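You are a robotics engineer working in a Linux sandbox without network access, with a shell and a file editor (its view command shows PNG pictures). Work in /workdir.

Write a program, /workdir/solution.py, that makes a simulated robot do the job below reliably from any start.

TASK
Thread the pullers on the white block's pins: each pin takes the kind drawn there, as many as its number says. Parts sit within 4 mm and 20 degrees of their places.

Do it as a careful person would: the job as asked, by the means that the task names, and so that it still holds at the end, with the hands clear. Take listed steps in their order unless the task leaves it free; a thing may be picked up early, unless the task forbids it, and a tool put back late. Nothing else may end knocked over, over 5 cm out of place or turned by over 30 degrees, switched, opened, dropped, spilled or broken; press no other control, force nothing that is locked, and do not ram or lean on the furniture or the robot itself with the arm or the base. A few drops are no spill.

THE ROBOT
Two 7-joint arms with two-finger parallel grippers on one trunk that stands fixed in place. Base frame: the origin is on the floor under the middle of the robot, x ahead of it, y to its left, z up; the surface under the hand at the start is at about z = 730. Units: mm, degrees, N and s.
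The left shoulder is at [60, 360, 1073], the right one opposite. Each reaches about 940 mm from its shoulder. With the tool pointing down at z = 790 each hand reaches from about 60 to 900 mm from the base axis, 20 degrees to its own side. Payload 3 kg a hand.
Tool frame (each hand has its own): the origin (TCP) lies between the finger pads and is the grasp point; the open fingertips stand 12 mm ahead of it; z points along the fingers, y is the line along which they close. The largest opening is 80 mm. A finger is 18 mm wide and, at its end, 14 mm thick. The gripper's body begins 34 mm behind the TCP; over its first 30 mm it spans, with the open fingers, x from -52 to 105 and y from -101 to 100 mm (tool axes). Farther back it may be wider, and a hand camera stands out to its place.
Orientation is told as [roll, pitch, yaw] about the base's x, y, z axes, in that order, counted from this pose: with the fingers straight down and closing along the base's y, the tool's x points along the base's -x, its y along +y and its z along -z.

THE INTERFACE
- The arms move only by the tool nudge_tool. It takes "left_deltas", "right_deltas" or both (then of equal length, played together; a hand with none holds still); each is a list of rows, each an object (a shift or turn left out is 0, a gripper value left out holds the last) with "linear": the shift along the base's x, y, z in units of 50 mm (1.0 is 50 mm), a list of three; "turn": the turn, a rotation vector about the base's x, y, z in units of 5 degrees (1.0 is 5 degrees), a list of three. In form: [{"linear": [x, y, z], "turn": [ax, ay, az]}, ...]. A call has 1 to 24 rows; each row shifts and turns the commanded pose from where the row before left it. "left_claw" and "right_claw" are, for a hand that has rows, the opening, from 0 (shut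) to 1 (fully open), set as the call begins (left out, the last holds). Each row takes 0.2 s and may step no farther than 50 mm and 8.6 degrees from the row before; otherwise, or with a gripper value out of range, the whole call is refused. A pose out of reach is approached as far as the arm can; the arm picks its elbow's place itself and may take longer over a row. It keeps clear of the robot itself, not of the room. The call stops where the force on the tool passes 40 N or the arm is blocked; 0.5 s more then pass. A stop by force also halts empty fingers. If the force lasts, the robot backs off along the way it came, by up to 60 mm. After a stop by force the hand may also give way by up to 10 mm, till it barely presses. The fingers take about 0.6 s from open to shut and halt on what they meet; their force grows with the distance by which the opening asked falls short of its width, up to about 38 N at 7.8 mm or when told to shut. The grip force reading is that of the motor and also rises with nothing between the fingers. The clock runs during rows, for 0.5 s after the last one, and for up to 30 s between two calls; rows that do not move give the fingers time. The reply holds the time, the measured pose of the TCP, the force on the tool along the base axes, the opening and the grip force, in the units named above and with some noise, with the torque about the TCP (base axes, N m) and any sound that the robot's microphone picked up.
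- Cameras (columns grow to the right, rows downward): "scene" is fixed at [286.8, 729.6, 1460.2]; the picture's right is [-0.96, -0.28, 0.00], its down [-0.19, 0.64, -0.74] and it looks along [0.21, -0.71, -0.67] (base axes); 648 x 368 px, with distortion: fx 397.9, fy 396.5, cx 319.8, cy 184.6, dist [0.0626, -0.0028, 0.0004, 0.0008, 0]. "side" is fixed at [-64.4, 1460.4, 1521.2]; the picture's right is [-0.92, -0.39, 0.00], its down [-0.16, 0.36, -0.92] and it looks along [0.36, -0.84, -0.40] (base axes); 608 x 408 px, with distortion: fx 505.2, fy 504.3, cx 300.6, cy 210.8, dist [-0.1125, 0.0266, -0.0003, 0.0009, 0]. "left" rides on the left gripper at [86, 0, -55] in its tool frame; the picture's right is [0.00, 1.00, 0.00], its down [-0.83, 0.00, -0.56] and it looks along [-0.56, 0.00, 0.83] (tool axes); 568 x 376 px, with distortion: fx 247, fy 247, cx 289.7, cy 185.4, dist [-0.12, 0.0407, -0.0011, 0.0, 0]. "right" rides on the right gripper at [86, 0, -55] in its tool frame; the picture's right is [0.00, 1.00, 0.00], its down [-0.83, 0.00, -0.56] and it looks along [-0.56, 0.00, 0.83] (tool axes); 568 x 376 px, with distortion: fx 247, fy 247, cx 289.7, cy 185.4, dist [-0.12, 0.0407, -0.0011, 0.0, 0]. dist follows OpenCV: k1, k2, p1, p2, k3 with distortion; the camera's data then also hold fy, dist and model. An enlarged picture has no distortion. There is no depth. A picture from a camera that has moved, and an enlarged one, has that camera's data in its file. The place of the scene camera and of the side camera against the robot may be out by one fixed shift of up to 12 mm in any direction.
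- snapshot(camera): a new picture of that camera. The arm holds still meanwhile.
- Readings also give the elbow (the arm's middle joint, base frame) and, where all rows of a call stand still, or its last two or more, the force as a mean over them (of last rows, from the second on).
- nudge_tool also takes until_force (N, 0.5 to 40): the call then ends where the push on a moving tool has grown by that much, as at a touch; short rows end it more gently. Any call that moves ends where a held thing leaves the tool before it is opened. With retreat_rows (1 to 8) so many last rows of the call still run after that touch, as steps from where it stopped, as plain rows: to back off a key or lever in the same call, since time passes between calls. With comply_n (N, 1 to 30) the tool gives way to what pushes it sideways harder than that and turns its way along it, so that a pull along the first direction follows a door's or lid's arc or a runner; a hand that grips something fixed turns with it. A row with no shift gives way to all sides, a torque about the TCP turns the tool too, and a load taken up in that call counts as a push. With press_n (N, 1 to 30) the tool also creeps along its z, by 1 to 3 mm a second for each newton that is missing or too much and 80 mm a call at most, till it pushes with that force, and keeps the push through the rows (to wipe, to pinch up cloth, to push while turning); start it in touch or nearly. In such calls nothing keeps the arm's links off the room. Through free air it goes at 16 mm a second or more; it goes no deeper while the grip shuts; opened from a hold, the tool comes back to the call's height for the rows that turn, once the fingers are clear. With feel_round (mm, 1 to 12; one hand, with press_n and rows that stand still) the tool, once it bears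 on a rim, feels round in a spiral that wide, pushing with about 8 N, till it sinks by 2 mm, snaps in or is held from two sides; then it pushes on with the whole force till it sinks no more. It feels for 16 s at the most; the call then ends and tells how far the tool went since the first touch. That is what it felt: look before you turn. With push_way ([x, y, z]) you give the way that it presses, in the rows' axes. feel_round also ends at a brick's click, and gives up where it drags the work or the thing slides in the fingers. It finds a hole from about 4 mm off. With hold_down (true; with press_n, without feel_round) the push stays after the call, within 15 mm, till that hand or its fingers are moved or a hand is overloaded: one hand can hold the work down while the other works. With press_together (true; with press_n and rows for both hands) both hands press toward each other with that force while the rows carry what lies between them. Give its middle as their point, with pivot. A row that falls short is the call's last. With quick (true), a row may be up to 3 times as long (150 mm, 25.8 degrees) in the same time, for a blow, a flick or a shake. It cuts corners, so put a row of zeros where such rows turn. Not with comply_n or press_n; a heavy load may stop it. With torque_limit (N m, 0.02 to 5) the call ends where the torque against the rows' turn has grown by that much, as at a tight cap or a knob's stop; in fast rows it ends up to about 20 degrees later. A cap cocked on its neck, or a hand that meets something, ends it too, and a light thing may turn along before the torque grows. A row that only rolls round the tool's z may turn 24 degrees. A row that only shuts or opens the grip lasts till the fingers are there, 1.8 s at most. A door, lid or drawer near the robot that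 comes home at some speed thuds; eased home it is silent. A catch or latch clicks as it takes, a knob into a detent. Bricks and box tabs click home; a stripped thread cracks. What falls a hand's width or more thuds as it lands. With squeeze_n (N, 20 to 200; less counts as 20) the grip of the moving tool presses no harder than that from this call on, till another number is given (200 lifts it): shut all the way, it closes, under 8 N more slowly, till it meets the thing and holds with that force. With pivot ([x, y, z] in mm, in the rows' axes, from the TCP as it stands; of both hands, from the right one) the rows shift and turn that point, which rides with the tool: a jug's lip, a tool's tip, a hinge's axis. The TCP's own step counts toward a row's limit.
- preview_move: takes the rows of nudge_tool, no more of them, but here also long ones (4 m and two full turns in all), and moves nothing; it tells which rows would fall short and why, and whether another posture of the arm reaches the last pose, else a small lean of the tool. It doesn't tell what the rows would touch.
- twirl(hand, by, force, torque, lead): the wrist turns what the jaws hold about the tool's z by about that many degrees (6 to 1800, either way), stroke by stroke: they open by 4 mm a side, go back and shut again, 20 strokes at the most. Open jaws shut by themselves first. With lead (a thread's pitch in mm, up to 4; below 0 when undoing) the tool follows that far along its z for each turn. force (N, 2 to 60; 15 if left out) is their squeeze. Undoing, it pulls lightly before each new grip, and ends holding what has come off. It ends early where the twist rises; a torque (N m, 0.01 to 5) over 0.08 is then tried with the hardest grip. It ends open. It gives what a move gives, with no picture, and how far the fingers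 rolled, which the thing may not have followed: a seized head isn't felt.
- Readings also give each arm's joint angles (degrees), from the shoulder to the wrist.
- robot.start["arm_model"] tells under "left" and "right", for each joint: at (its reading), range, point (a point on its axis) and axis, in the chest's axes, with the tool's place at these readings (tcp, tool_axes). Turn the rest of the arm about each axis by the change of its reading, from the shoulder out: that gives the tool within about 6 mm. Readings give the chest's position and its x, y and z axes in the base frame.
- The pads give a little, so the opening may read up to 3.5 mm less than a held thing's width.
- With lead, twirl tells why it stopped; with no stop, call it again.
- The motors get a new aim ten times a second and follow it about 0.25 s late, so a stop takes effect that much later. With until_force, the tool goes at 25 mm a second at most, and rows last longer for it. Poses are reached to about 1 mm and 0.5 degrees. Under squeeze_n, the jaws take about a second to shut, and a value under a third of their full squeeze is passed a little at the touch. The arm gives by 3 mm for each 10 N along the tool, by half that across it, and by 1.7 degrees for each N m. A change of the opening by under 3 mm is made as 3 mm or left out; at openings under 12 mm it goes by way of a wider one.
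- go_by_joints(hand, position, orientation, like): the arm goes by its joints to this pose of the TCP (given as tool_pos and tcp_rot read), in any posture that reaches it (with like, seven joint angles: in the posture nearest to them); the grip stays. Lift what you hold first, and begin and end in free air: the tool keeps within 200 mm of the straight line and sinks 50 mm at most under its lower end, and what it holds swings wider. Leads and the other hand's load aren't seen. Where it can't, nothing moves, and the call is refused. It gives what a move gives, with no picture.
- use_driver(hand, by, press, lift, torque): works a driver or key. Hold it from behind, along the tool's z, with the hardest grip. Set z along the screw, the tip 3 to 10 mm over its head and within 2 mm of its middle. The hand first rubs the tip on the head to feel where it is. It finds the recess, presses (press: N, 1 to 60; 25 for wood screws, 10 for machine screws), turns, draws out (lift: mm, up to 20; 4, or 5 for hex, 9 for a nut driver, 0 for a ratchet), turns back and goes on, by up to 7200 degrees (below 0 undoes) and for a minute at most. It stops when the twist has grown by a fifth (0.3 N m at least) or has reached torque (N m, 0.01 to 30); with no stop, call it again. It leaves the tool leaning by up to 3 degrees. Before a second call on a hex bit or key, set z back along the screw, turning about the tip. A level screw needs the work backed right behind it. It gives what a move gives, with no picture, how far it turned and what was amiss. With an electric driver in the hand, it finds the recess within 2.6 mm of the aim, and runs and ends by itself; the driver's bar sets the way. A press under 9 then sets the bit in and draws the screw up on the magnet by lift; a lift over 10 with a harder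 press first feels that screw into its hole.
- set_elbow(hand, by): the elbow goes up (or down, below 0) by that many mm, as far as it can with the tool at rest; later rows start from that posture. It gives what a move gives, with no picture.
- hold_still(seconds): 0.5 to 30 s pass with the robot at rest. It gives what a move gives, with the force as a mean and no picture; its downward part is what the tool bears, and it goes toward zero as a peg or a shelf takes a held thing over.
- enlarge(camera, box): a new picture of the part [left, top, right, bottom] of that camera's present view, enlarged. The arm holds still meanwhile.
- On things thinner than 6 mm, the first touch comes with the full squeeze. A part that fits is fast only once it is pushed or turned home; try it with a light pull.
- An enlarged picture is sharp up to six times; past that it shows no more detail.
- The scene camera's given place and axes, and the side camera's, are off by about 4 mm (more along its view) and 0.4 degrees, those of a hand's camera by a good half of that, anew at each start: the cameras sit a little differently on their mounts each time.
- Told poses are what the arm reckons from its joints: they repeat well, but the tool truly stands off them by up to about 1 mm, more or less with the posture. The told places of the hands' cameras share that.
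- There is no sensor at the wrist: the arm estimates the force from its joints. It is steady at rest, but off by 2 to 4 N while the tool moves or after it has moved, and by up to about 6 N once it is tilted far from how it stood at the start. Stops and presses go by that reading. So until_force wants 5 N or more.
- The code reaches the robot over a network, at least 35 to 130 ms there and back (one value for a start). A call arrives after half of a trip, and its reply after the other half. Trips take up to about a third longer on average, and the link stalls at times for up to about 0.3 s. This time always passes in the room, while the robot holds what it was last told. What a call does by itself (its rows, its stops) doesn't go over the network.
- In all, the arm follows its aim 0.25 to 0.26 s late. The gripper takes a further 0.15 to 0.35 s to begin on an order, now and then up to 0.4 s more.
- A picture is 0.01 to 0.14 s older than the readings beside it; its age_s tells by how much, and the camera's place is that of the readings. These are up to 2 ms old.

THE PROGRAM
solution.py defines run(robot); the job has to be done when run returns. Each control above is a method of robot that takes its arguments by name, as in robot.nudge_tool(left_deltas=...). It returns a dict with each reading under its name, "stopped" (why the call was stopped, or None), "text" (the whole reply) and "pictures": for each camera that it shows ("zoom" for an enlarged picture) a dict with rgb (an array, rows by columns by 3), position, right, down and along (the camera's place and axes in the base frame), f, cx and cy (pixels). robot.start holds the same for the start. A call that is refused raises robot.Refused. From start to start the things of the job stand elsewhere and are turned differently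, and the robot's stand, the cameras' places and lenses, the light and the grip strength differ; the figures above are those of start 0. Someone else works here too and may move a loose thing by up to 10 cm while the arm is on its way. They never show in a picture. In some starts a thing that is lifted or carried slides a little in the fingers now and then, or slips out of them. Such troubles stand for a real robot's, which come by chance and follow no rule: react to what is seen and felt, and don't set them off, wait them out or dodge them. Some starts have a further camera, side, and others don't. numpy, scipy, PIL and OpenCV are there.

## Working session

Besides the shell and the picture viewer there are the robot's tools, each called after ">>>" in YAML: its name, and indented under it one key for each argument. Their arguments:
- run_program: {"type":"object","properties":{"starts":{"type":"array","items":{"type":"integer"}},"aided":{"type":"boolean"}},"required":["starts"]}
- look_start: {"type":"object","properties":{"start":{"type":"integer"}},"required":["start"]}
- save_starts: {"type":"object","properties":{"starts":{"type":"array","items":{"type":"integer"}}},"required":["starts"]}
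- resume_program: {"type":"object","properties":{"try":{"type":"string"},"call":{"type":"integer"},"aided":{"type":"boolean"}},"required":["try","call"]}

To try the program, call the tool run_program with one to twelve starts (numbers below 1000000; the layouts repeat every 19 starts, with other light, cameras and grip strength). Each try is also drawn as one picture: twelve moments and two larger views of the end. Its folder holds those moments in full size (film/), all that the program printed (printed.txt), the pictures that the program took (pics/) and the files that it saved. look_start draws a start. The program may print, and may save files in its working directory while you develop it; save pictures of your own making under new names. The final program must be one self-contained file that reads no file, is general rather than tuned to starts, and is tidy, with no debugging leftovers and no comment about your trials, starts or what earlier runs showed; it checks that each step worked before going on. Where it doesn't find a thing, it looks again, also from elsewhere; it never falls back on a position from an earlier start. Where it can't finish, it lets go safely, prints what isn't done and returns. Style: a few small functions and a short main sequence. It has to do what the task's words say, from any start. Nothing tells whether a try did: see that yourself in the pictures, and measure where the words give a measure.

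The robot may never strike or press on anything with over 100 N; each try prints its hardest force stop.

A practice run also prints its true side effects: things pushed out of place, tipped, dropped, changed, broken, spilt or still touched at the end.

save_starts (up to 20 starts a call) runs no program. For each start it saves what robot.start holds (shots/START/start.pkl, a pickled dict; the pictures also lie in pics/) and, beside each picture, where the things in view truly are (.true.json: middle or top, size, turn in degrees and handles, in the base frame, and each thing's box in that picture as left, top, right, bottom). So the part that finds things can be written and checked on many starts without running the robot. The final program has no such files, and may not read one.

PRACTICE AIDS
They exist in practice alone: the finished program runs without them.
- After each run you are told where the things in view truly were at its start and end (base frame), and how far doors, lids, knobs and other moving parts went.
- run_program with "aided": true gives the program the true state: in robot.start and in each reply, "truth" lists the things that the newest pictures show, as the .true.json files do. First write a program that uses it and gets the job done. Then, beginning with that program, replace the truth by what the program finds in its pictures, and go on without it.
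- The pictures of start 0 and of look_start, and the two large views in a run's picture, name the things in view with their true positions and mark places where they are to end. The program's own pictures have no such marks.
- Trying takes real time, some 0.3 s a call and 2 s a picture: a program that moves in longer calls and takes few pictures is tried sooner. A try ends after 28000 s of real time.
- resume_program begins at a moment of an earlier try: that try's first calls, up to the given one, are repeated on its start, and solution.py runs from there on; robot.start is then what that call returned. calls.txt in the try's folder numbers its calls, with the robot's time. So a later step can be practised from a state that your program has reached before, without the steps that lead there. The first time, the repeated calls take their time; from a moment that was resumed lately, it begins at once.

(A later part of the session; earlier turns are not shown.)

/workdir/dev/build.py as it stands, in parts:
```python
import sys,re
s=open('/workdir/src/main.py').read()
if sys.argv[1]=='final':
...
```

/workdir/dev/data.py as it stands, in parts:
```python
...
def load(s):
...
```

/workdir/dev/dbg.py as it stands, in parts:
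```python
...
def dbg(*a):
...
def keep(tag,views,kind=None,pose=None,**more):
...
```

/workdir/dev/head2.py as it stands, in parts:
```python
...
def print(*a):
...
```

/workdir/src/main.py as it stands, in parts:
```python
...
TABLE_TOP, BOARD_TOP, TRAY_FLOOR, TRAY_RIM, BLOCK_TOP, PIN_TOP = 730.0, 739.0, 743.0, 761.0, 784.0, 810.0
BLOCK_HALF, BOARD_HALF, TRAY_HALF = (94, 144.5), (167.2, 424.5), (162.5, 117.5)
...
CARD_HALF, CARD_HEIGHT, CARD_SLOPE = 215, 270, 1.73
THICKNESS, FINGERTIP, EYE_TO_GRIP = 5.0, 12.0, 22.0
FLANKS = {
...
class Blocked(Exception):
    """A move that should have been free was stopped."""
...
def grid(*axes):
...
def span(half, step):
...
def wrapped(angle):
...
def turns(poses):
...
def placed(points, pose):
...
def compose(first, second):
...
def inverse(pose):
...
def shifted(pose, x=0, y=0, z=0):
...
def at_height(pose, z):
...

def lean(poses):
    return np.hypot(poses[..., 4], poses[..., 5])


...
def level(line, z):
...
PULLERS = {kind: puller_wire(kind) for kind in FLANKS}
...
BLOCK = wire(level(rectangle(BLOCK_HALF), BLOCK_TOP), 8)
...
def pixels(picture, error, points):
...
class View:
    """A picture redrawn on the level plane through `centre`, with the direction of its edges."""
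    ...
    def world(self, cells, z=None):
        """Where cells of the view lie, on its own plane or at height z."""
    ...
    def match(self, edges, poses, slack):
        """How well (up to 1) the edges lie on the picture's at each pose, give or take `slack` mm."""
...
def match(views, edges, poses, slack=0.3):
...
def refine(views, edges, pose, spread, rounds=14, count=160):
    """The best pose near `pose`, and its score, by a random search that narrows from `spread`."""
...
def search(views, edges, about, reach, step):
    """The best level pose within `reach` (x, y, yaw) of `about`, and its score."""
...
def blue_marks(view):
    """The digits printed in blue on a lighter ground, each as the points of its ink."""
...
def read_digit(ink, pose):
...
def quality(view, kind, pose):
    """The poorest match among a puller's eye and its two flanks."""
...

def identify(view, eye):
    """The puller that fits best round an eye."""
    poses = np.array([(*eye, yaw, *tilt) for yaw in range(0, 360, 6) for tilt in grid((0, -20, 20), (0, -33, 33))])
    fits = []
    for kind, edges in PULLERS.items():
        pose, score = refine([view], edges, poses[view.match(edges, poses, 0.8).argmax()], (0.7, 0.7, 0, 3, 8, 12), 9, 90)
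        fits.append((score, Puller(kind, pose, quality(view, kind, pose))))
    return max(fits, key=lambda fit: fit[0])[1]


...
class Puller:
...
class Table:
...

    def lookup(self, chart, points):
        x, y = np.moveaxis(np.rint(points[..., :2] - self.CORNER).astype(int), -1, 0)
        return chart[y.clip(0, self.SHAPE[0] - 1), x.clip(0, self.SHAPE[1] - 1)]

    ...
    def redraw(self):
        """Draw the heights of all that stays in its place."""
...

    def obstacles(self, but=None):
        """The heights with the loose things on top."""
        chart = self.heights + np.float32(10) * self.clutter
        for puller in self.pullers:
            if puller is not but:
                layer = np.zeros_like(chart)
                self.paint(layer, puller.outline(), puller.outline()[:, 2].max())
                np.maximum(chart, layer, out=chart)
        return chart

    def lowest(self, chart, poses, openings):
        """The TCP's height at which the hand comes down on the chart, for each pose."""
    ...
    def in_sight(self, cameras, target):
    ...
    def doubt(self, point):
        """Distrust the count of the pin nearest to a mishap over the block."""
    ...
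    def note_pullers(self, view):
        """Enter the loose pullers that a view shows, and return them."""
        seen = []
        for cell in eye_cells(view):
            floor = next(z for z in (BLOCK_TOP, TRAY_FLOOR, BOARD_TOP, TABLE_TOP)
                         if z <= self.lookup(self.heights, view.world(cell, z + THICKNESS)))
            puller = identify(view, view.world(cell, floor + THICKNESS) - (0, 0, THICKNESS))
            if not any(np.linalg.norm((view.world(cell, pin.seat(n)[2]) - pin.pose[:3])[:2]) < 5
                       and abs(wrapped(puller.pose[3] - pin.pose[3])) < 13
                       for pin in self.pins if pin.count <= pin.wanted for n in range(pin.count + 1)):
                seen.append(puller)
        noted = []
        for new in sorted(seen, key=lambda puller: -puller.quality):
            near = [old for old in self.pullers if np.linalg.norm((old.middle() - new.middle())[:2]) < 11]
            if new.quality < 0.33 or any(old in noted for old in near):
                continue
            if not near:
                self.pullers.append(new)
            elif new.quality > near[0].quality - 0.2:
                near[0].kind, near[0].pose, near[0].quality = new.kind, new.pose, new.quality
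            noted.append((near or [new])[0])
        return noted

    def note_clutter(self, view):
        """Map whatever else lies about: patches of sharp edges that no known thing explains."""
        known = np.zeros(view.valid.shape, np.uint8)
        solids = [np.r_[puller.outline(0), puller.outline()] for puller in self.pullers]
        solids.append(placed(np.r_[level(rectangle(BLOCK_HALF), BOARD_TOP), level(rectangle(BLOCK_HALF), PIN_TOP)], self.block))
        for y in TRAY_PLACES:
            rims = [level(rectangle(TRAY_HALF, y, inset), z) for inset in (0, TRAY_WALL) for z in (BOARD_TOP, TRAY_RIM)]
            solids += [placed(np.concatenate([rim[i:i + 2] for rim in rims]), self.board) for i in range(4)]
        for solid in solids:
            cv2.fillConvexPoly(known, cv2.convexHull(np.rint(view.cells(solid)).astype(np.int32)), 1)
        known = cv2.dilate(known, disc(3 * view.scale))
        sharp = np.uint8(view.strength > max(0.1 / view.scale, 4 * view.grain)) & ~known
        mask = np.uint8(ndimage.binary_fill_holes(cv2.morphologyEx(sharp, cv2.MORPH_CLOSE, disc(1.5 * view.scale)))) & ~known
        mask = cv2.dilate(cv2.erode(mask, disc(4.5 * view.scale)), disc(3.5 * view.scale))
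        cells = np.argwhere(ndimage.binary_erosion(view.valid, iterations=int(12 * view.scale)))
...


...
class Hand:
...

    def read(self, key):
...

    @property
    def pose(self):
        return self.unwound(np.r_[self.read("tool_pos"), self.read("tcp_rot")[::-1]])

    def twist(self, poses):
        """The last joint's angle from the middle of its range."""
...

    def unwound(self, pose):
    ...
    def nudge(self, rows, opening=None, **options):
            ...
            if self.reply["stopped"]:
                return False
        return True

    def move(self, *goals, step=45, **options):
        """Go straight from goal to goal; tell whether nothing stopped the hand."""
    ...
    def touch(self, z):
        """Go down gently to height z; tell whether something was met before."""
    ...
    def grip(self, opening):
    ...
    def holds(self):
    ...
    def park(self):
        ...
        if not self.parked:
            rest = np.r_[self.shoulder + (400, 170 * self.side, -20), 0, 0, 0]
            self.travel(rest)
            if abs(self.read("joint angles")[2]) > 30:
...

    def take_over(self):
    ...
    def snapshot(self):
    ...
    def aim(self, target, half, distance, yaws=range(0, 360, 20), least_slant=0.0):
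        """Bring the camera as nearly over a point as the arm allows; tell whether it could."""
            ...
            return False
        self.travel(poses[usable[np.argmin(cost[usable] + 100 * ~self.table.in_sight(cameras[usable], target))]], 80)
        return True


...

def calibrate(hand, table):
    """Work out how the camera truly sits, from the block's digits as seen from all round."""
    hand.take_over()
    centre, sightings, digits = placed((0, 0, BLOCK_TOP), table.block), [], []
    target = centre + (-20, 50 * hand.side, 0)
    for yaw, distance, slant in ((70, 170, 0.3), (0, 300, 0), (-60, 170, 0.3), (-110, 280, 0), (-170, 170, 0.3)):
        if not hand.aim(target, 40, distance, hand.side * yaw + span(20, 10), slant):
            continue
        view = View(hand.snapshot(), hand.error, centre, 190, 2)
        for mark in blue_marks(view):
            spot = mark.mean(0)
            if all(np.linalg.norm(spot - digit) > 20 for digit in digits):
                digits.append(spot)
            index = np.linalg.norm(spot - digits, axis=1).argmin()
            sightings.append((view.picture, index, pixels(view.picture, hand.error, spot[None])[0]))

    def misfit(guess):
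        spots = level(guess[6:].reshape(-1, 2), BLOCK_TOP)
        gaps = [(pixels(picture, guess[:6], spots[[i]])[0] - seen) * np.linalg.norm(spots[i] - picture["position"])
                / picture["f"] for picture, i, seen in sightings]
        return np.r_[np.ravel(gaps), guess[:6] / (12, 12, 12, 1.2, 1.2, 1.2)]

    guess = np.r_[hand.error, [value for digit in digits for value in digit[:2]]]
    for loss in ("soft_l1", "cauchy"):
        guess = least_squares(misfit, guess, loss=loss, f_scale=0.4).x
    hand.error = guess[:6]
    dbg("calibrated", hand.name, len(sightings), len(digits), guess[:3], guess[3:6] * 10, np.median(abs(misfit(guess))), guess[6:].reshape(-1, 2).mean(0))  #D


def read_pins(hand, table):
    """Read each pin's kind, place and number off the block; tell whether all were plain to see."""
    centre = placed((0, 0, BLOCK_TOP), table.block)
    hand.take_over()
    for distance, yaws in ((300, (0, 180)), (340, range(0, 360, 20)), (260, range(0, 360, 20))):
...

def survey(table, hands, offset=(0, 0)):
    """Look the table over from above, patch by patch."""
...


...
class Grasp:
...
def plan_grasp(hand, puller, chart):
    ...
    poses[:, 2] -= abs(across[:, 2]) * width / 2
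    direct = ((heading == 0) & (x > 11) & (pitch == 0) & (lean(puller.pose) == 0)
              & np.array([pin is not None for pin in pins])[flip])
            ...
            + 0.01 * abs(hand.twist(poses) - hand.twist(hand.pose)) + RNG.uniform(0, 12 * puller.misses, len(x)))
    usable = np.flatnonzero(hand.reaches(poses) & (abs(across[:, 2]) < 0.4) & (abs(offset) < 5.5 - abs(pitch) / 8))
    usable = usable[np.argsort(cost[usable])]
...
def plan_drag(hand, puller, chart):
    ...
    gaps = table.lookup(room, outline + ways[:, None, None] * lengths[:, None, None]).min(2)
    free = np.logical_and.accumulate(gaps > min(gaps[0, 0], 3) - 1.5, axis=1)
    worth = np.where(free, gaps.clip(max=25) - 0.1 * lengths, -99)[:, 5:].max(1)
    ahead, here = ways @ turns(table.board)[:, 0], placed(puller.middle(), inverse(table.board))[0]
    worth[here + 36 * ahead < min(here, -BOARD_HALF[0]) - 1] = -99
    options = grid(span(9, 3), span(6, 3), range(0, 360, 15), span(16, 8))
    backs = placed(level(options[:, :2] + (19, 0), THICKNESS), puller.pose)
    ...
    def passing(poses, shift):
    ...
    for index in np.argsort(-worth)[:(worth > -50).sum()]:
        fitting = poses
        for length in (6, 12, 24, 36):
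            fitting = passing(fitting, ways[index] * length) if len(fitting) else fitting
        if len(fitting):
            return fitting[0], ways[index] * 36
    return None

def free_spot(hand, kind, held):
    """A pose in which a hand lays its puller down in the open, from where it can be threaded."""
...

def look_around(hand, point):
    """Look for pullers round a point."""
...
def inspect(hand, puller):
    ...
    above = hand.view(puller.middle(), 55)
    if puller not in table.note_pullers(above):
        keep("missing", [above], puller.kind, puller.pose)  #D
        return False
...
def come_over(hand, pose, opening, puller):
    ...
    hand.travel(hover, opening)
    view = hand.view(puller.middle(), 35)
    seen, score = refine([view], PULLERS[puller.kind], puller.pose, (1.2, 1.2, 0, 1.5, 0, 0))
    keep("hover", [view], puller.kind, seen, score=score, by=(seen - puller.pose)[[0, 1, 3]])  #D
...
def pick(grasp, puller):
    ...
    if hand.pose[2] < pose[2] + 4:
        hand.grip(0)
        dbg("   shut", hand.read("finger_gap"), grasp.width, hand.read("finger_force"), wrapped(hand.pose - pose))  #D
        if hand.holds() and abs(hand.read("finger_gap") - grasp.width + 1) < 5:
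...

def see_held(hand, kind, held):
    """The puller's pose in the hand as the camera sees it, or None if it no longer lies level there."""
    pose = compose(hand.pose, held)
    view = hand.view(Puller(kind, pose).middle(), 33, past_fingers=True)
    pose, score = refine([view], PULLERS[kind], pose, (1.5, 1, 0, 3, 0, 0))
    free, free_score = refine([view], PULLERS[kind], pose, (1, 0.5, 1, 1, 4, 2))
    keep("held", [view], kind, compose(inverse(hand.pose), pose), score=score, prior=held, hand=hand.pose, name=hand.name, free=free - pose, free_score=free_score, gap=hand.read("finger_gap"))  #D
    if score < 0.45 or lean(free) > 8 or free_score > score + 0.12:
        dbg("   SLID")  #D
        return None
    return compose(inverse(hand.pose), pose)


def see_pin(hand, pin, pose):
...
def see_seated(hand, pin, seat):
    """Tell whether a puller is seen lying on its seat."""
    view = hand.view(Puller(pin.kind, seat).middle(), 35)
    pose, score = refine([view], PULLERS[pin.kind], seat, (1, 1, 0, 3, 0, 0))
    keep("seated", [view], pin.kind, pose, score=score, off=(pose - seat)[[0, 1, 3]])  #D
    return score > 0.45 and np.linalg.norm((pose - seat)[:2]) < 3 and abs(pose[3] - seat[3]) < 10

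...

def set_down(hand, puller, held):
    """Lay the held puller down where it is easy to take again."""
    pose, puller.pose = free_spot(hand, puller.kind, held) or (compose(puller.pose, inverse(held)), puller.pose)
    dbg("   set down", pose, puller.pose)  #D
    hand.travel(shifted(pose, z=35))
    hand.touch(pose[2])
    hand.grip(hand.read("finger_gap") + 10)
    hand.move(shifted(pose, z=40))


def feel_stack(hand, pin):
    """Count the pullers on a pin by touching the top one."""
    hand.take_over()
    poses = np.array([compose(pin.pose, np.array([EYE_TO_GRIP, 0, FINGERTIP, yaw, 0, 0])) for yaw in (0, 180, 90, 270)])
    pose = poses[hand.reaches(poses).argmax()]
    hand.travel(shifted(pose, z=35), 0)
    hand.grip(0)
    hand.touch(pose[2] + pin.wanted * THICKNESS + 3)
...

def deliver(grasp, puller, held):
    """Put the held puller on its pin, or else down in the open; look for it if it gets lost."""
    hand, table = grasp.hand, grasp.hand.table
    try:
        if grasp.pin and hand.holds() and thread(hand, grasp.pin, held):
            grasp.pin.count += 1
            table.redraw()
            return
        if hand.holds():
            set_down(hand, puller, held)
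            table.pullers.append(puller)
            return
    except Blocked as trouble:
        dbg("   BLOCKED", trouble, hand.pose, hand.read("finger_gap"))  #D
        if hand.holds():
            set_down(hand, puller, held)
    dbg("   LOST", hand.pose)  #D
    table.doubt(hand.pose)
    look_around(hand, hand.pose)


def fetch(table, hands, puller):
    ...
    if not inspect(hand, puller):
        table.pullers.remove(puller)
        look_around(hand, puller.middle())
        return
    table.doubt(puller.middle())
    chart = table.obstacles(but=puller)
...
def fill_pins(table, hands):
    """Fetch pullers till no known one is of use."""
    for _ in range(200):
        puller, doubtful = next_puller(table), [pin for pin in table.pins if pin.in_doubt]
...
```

```bash
cd /workdir
python3 - <<'EOF'
import re
p='/workdir/src/main.py'; s=open(p).read()
def rep(a,b,n=1):
    global s
    assert s.count(a)>=1,a
    assert n!=1 or s.count(a)==1,(s.count(a),a)
    s=s.replace(a,b)
def func(name,new,indent=''):
    global s
    m=re.search(r'^'+indent+r'def '+name+r'\(.*?(?=^\n+(?:'+indent+r'(?:def|@|class)|def|@|class|# )|\Z)',s,re.S|re.M)
    assert m,name
    s=s[:m.start()]+new.strip('\n')+'\n'+s[m.end():]
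rep('THICKNESS, FINGERTIP, EYE_TO_GRIP = 5.0, 12.0, 22.0','PIN_PITCH, FREE_SIDEWAYS, FREE_IN_FRONT = (58, 92), 520, 20\nTHICKNESS, FINGERTIP, EYE_TO_GRIP = 5.0, 12.0, -3.0')

# Table
rep('''    def obstacles(self, but=None):''','''    def follow(self, block):
        """Move the board and all that is on it along with the block."""
        motion = compose(block, inverse(self.block))
        self.block, self.board = block, compose(motion, self.board)
        for pin in self.pins:
            pin.pose, pin.digit = compose(motion, pin.pose), placed(pin.digit, motion)
        for puller in self.pullers:
            if puller.pose[2] > TABLE_TOP + THICKNESS:
                puller.pose = compose(motion, puller.pose)
        shift = placed(np.r_[self.CORNER, 0], motion)[:2] - self.CORNER
        self.clutter = cv2.warpAffine(self.clutter, np.c_[turns(motion)[:2, :2], shift], self.SHAPE[::-1])
        self.redraw()

    def obstacles(self, but=None):''')
rep('''            puller = identify(view, view.world(cell, floor + THICKNESS) - (0, 0, THICKNESS))
''','''            floors = floor + THICKNESS * np.arange(4 if floor == BLOCK_TOP else 1)
            puller = identify(view, [view.world(cell, z + THICKNESS) - (0, 0, THICKNESS) for z in floors])
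''')
func('identify','''
def identify(view, eyes):
    """The puller that fits best with its eye at one of these places."""
    poses = np.array([(*eye, *turn) for eye in eyes for turn in grid(range(0, 360, 6), (0, -20, 20), (0, -33, 33))])
    fits = []
    for kind, edges in PULLERS.items():
        start = poses[view.match(edges, poses, 0.8).argmax()]
        pose, score = refine([view], edges, start, (0.7, 0.7, 0, 3, 8, 12), 9, 90)
        fits.append((score, Puller(kind, pose, quality(view, kind, pose))))
    return max(fits, key=lambda fit: fit[0])[1]
''')
rep('''    def note_clutter(self, view):''','''    def find_again(self, puller, view):
        """Enter what a view shows; tell whether this puller is among it, in its place or another."""
        before = list(self.pullers)
        noted = self.note_pullers(view)
        twins = [new for new in noted if new.kind == puller.kind and new not in before]
        if twins and puller not in noted:
            puller.pose, puller.quality = twins[0].pose, twins[0].quality
            self.pullers.remove(twins[0])
        self.note_clutter(view)
        return puller in noted or bool(twins)

    def note_clutter(self, view):''')

# Hand
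func('reaches','''
    def reaches(self, poses, slack=0):
        """Tell which poses are within the arm's reach and within the free room round the block."""
        up = turns(poses)[..., 2]
        wrist = poses[..., :3] + 207 * up
        along = ((wrist - self.shoulder) * up).sum(-1)
        stretch = np.hypot(along, np.linalg.norm(wrist - self.shoulder - along[..., None] * up, axis=-1) - 88)
        aside = np.maximum(abs(poses[..., 1] - self.table.middle), abs(wrist[..., 1] - self.table.middle))
        return ((stretch > 255 - slack) & (stretch < 702 + slack) & (abs(self.twist(poses)) < 150 + slack)
                & (aside < FREE_SIDEWAYS + slack))
''','    ')
rep('''    def lookup(self, chart, points):''','''    @property
    def middle(self):
        return 0.0 if self.block is None else self.block[1]

    def lookup(self, chart, points):''')
func('settle','''
    def is_at(self, goal, within):
        gap = wrapped(self.pose - goal)
        return np.linalg.norm(gap[:2]) < within and abs(gap[2:]).max() < within + 1

    def settle(self, goal):
        for _ in range(3):
            if not self.is_at(goal, 0.5):
                self.move(goal)
        if not self.is_at(goal, 2):
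            raise Blocked(f"the {self.name} hand does not get to its place")
''','    ')
func('travel','''
    def route(self, goal):
        """Poses that lead to a goal within reach, if need be by a level one nearer the shoulder."""
        start, halfway = self.pose, (self.pose + goal) / 2 * (1, 1, 1, 1, 0, 0)
        inward = (self.shoulder - halfway[:3])[:2] / np.linalg.norm((self.shoulder - halfway[:3])[:2])
        routes = [[goal]] + [[shifted(halfway, *pull * inward), goal] for pull in (0, 60, -60, 120, 180)]
        return max(routes, key=lambda route: self.reaches(along([start, *route]), 5).mean())

    def travel(self, goal, opening=None):
        """Go to a pose over the top of everything on the way."""
        route, gap = self.route(self.unwound(goal)), self.read("finger_gap")
        way, chart = along([self.pose, *route]), cv2.dilate(self.table.heights, np.ones((41, 41)))
        clear = 22 + max(self.table.lowest(chart, way, np.full(len(way), wide)).max() for wide in (gap, opening or 0))
        route = [at_height(pose, max(pose[2], clear)) for pose in route] + [goal] * int(goal[2] < clear)
        self.parked = False
        if self.pose[2] < clear - 1 and not self.move(at_height(self.pose, clear)):
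            raise Blocked(self.reply["stopped"])
        if not self.move(*route, opening=opening) or not self.is_at(goal, 6):
            raise Blocked(self.reply["stopped"] or f"the {self.name} hand does not get to its place")
''','    ')
rep('''def lean(poses):''','''def along(poses):
    return np.concatenate([np.linspace(one, other, 40) for one, other in zip(poses, poses[1:])])


def lean(poses):''')
rep('''        along = ((wrist - self.shoulder) * up).sum(-1)
        stretch = np.hypot(along, np.linalg.norm(wrist - self.shoulder - along[..., None] * up, axis=-1) - 88)''',
'''        rise = ((wrist - self.shoulder) * up).sum(-1)
        stretch = np.hypot(rise, np.linalg.norm(wrist - self.shoulder - rise[..., None] * up, axis=-1) - 88)''')
rep('def along(poses):','def path_through(poses):')
rep('along([start, *route])','path_through([start, *route])')
rep('along([self.pose, *route])','path_through([self.pose, *route])')
rep('''            rest = np.r_[self.shoulder + (400, 170 * self.side, -20), 0, 0, 0]
''','''            aside = 0 if self.table.block is None else np.clip(self.side * self.table.middle + 90, 0, 170)
            rest = np.r_[self.shoulder + (400, aside * self.side, -20), 0, 0, 0]
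''')
rep('''        self.travel(poses[usable[np.argmin(cost[usable] + 100 * ~self.table.in_sight(cameras[usable], target))]], 80)
''','''        best = usable[np.argmin(cost[usable] + 100 * ~self.table.in_sight(cameras[usable], target))]
        self.travel(poses[best], None if self.holds() else 80)
''')

func('calibrate','''
def calibrate(hand, table):
    """Work out how the camera truly sits from the block's grid of digits; tell whether all views agree."""
    hand.take_over()
    centre, sightings = placed((0, 0, BLOCK_TOP), table.block), []
    for yaw, distance, slant in ((70, 170, 0.3), (0, 300, 0), (-60, 170, 0.3), (-110, 280, 0), (-170, 170, 0.3)):
        if hand.aim(centre + (-20, 50 * hand.side, 0), 40, distance, hand.side * yaw + span(20, 10), slant):
            view = View(hand.snapshot(), hand.error, centre, 190, 2)
            sightings.append((view.picture, np.reshape([mark.mean(0) for mark in blue_marks(view)], (-1, 3))))
    sightings = [(picture, spots) for picture, spots in sightings if len(spots) > 2]
    if len(sightings) < 3:
        return False
    steps = [placed(spots, inverse(table.block))[:, :2] / PIN_PITCH for _, spots in sightings]
    phase = np.angle(np.exp(2j * np.pi * np.concatenate(steps)).sum(0)) / (2 * np.pi)

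    def misfit(guess):
        gaps = [guess[:6] / (12, 12, 12, 1.2, 1.2, 1.2)]
        for (picture, spots), step, arm_error in zip(sightings, steps, guess[9:].reshape(-1, 6)):
            nodes = level((np.rint(step - phase) + phase) * PIN_PITCH, BLOCK_TOP)
            nodes = placed(nodes, np.r_[guess[6:8], 0, guess[8], 0, 0])
            gap = pixels(picture, guess[:6] + arm_error, nodes) - pixels(picture, hand.error, spots)
            gap *= np.linalg.norm(nodes - picture["position"], axis=1, keepdims=True) / picture["f"]
            gaps += [gap.ravel(), arm_error / (2, 2, 2, 0.3, 0.3, 0.3)]
        return np.concatenate(gaps)

    guess = np.r_[hand.error, table.block[[0, 1, 3]], np.zeros(6 * len(sightings))]
    for loss in ("soft_l1", "cauchy"):
        guess = least_squares(misfit, guess, loss=loss, f_scale=0.4).x
    agree = np.percentile(abs(misfit(guess)), 85) < 0.8 and abs(guess[9:]).max() < 4
    dbg("calibrated", hand.name, len(sightings), guess[:3], guess[3:6] * 10, np.percentile(abs(misfit(guess)), 85), abs(guess[9:]).max(), guess[6:9])  #D
    hand.error = guess[:6] if agree else hand.error
    return agree
''')
rep('''def survey(table, hands, offset=(0, 0)):''','''def follow_block(hand):
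    """Look whether the block still stands where it stood, and if not, follow it."""
    table = hand.table
    centre = placed((0, 0, BLOCK_TOP), table.block)
    hand.take_over()
    if hand.aim(centre, 110, 340, (0, 180)):
        view = View(hand.snapshot(), hand.error, centre, (230, 290), 0.9)
        block = search([view], BLOCK, table.block, (110, 110, 25), (5, 5, 2.5))[0]
        view = hand.view(placed((0, 0, BLOCK_TOP), block), np.array([125, 185]))
        block, score = refine([view], BLOCK, block, (2, 2, 0, 1, 0, 0))
        keep("follow", [view], None, block, score=score, by=(block - table.block)[[0, 1, 3]])  #D
        if score > 0.3 and abs(placed(BLOCK[:, :3], block) - placed(BLOCK[:, :3], table.block)).max() > 3.5:
            dbg("   MOVED")  #D
            table.follow(block)


def survey(table, hands, offset=(0, 0)):''')

# planning
rep('direct = ((heading == 0) & (x > 11) &','direct = ((heading == 0) & (abs(x - EYE_TO_GRIP) < 1) &')
rep('(abs(offset) < 5.5 - abs(pitch) / 8))','(abs(offset) < 6.2 - abs(pitch) / 8))')
rep('''    free = np.logical_and.accumulate(gaps > min(gaps[0, 0], 3) - 1.5, axis=1)
    worth = np.where(free, gaps.clip(max=25) - 0.1 * lengths, -99)[:, 5:].max(1)
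    ahead, here = ways @ turns(table.board)[:, 0], placed(puller.middle(), inverse(table.board))[0]
    worth[here + 36 * ahead < min(here, -BOARD_HALF[0]) - 1] = -99
''','''    depths = placed(puller.middle() + ways[:, None] * lengths[:, None], inverse(table.board))[..., 0]
    safe = depths > min(depths[0, 0], -BOARD_HALF[0] - FREE_IN_FRONT) - 1
    free = np.logical_and.accumulate(safe & (gaps > min(gaps[0, 0], 3) - 1.5), axis=1)
    worth = np.where(free, gaps.clip(max=12) - 0.05 * lengths, -99)[:, 1:].max(1)
''')
rep('''        fitting = poses
        for length in (6, 12, 24, 36):
            fitting = passing(fitting, ways[index] * length) if len(fitting) else fitting
        if len(fitting):
            return fitting[0], ways[index] * 36
''','''        fitting = poses
        for length in lengths[free[index]][1:7]:
            fitting = passing(fitting, ways[index] * length) if len(fitting) else fitting
        if len(fitting):
            return fitting[0], ways[index] * length
''')

# handling
func('look_around','''
def look_around(hand, puller, point):
    """Look for a lost puller round a point; keep it on the list only if it turns up."""
    point = np.r_[point[:2], TRAY_FLOOR]
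    follow_block(hand)
    view = hand.aim(point, 120, 340) and hand.view(point, 140)
    if not view or not hand.table.find_again(puller, view):
        hand.table.pullers.remove(puller)
    keep("around", [view] * bool(view), found=puller in hand.table.pullers)  #D
''')
rep('''    if puller not in table.note_pullers(above):
''','''    if not table.find_again(puller, above):
''')
rep('''        return False
    table.note_clutter(above)
''','''        return False
''')
rep('''    view = hand.view(puller.middle(), 35)
    seen, score''','''    view = hand.view(puller.middle(), 35, past_fingers=True)
    seen, score''')
rep('''        hand.grip(0)
        dbg("   shut"''','''        hand.grip(grasp.width - 10 if grasp.width > 25 else 0)
        dbg("   shut"''')
func('see_held','''
def see_held(hand, kind, held):
    """The puller's pose in the hand, checked by the camera, or None if it has slid too far."""
    expected = compose(hand.pose, held)
    view = hand.view(Puller(kind, expected).middle(), 33, past_fingers=True)
    pose, score = refine([view], PULLERS[kind], expected, (1.5, 1, 0, 4, 0, 0))
    seen = compose(inverse(hand.pose), pose)
    keep("held", [view], kind, seen, score=score, by=wrapped(seen - held)[[0, 1, 3]], prior=held, hand=hand.pose, name=hand.name, gap=hand.read("finger_gap"))  #D
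    if score < 0.35 or abs(seen[0] - held[0]) > 4.5:
        dbg("   SLID")  #D
        return None
    return shifted(seen, x=(held[0] - seen[0]) / 2)
''')
func('see_pin','''
def see_pin(hand, pin, held, within):
    """A pin's next seat by this hand's own camera, from the digit beside it; None if that isn't there."""
    pose = compose(pin.pose, inverse(held * (1, 1, 1, 1, 0, 0)))
    camera = pin.digit + placed((-50, 0, 0), np.r_[0, 0, 0, pose[3:]])
    hand.travel(at_height(shifted(pose, *(camera - placed(hand.camera, pose))), PIN_TOP + FINGERTIP + 25))
    view = hand.view(pin.digit, 30)
    keep("digit", [view], pose=pin.pose, marks=[(np.round(ink.mean(0) - pin.digit, 1)[:2].tolist(), round(len(ink) / view.scale ** 2 / pin.digit_area, 2)) for ink in blue_marks(view)])  #D
    for ink in blue_marks(view):
        shift = ink.mean(0) - pin.digit
        if np.linalg.norm(shift) < within and read_digit(ink, pin.pose) == pin.wanted:
            return shifted(pin.seat(pin.count), *shift[:2])
    dbg("   NO DIGIT")  #D
    return None
''')
rep('''    view = hand.view(Puller(pin.kind, seat).middle(), 35)
''','''    view = hand.view(Puller(pin.kind, seat).middle(), 35, past_fingers=True)
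''')
rep('return score > 0.45 and np.linalg.norm((pose - seat)[:2]) < 3 and abs(pose[3] - seat[3]) < 10','return score > 0.35 and np.linalg.norm((pose - seat)[:2]) < 4 and abs(pose[3] - seat[3]) < 12')
func('thread','''
def lower_on_pin(hand, goal, over):
    """Go down from over a pin, giving way to it; tell whether the puller got down to its seat."""
    hand.settle(over)
    dbg("   over", wrapped(hand.pose - over), truth_near(hand))  #D
    for _ in range(5):
        hand.move(at_height(hand.pose, goal[2] - 1.5), step=1.4, until_force=6)
        dbg("   threading", wrapped(hand.pose - goal), hand.read("force"), hand.read("finger_gap"), (hand.reply["stopped"] or "")[28:70])  #D
        if not goal[2] + 1.5 < hand.pose[2] < over[2] - 7 or not hand.holds():
            break
        hand.move(shifted(hand.pose, *np.multiply(hand.read("force")[:2], 0.12)))
    return hand.pose[2] < goal[2] + 3


def thread(hand, pin, held):
    """Bring the held puller's eye down over its pin and let go; tell whether it sits right."""
    seat = see_pin(hand, pin, held, 4)
    if seat is None:
        follow_block(hand)
        seat = see_pin(hand, pin, held, 8)
    held = None if seat is None else see_held(hand, pin.kind, held)
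    if held is None:
        return False
    for offset in (0, 2.5, -2.5):
        goal = compose(seat, inverse(shifted(held, x=offset) * (1, 1, 1, 1, 0, 0)))
        over = shifted(goal, z=PIN_TOP + 4 - seat[2])
        if lower_on_pin(hand, goal, over):
            hand.grip(hand.read("finger_gap") + 12)
            hand.move(at_height(hand.pose, over[2] + 15), step=10)
            return see_seated(hand, pin, seat)
        hand.move(at_height(hand.pose, over[2]), step=5)
        if not hand.holds():
            break
    return False
''')
rep('''    poses = np.array([compose(pin.pose, np.array([EYE_TO_GRIP, 0, FINGERTIP, yaw, 0, 0])) for yaw in (0, 180, 90, 270)])
    pose = poses[hand.reaches(poses).argmax()]''','''    poses = np.array([compose(pin.pose, np.array([20, 0, FINGERTIP, yaw, 0, 0])) for yaw in (0, 180)])
    pose = poses[hand.reaches(poses).argmax()]''')
func('deliver','''
def deliver(grasp, puller, held):
    """Put the held puller on its pin, or else down in the open; look for it if it gets lost."""
    hand, table = grasp.hand, grasp.hand.table
    table.pullers.remove(puller)
    try:
        if grasp.pin and hand.holds() and thread(hand, grasp.pin, held):
            grasp.pin.count += 1
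            table.redraw()
            return
    except Blocked as trouble:
        dbg("   BLOCKED", trouble, hand.pose, hand.read("finger_gap"))  #D
        pass
    laid = hand.holds() and set_down(hand, puller, held)
    table.pullers.append(puller)
    if not laid:
        dbg("   LOST", hand.pose)  #D
        table.doubt(hand.pose)
        look_around(hand, puller, hand.pose)
''')
func('set_down','''
def set_down(hand, puller, held):
    """Lay the held puller down where it is easy to take again; tell whether it got there."""
    pose, lying = free_spot(hand, puller.kind, held) or (compose(puller.pose, inverse(held)), puller.pose)
    dbg("   set down", pose, lying)  #D
    try:
        hand.travel(shifted(pose, z=35))
    except Blocked:
        if hand.holds():
            raise
        return False
    hand.touch(pose[2])
    hand.grip(hand.read("finger_gap") + 10)
    hand.move(shifted(pose, z=40))
    puller.pose = lying
    return True
''')
rep('''        table.pullers.remove(puller)
        look_around(hand, puller.middle())
        return
''','''        look_around(hand, puller, puller.middle())
        return
''')
rep('''        table.pullers.remove(puller)
        deliver(grasp, puller, held)''','''        deliver(grasp, puller, held)''')
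rep('for _ in range(200):','for _ in range(90):')
open(p,'w').write(s)
EOF
python3 - <<'EOF'
import pickle
d=pickle.load(open('/workdir/runs/005_start3/log.pkl','rb'))
for e in d:
    if e.get('truth'): print(e['truth'][:2]); break
EOF
```

```text
[{'name': 'ribbed bag puller', 'centre': [790.0, 239.0, 732.0], 'size': [42.0, 15.0, 5.0], 'yaw': -102.0, 'tilt': 0, 'foot_top_z': [730.0, 735.0]}, {'name': 'ribbed bag puller', 'centre': [518.0, 219.0, 745.0], 'size': [42.0, 15.0, 5.0], 'yaw': -173.0, 'tilt': 0, 'foot_top_z': [743.0, 748.0]}]
```

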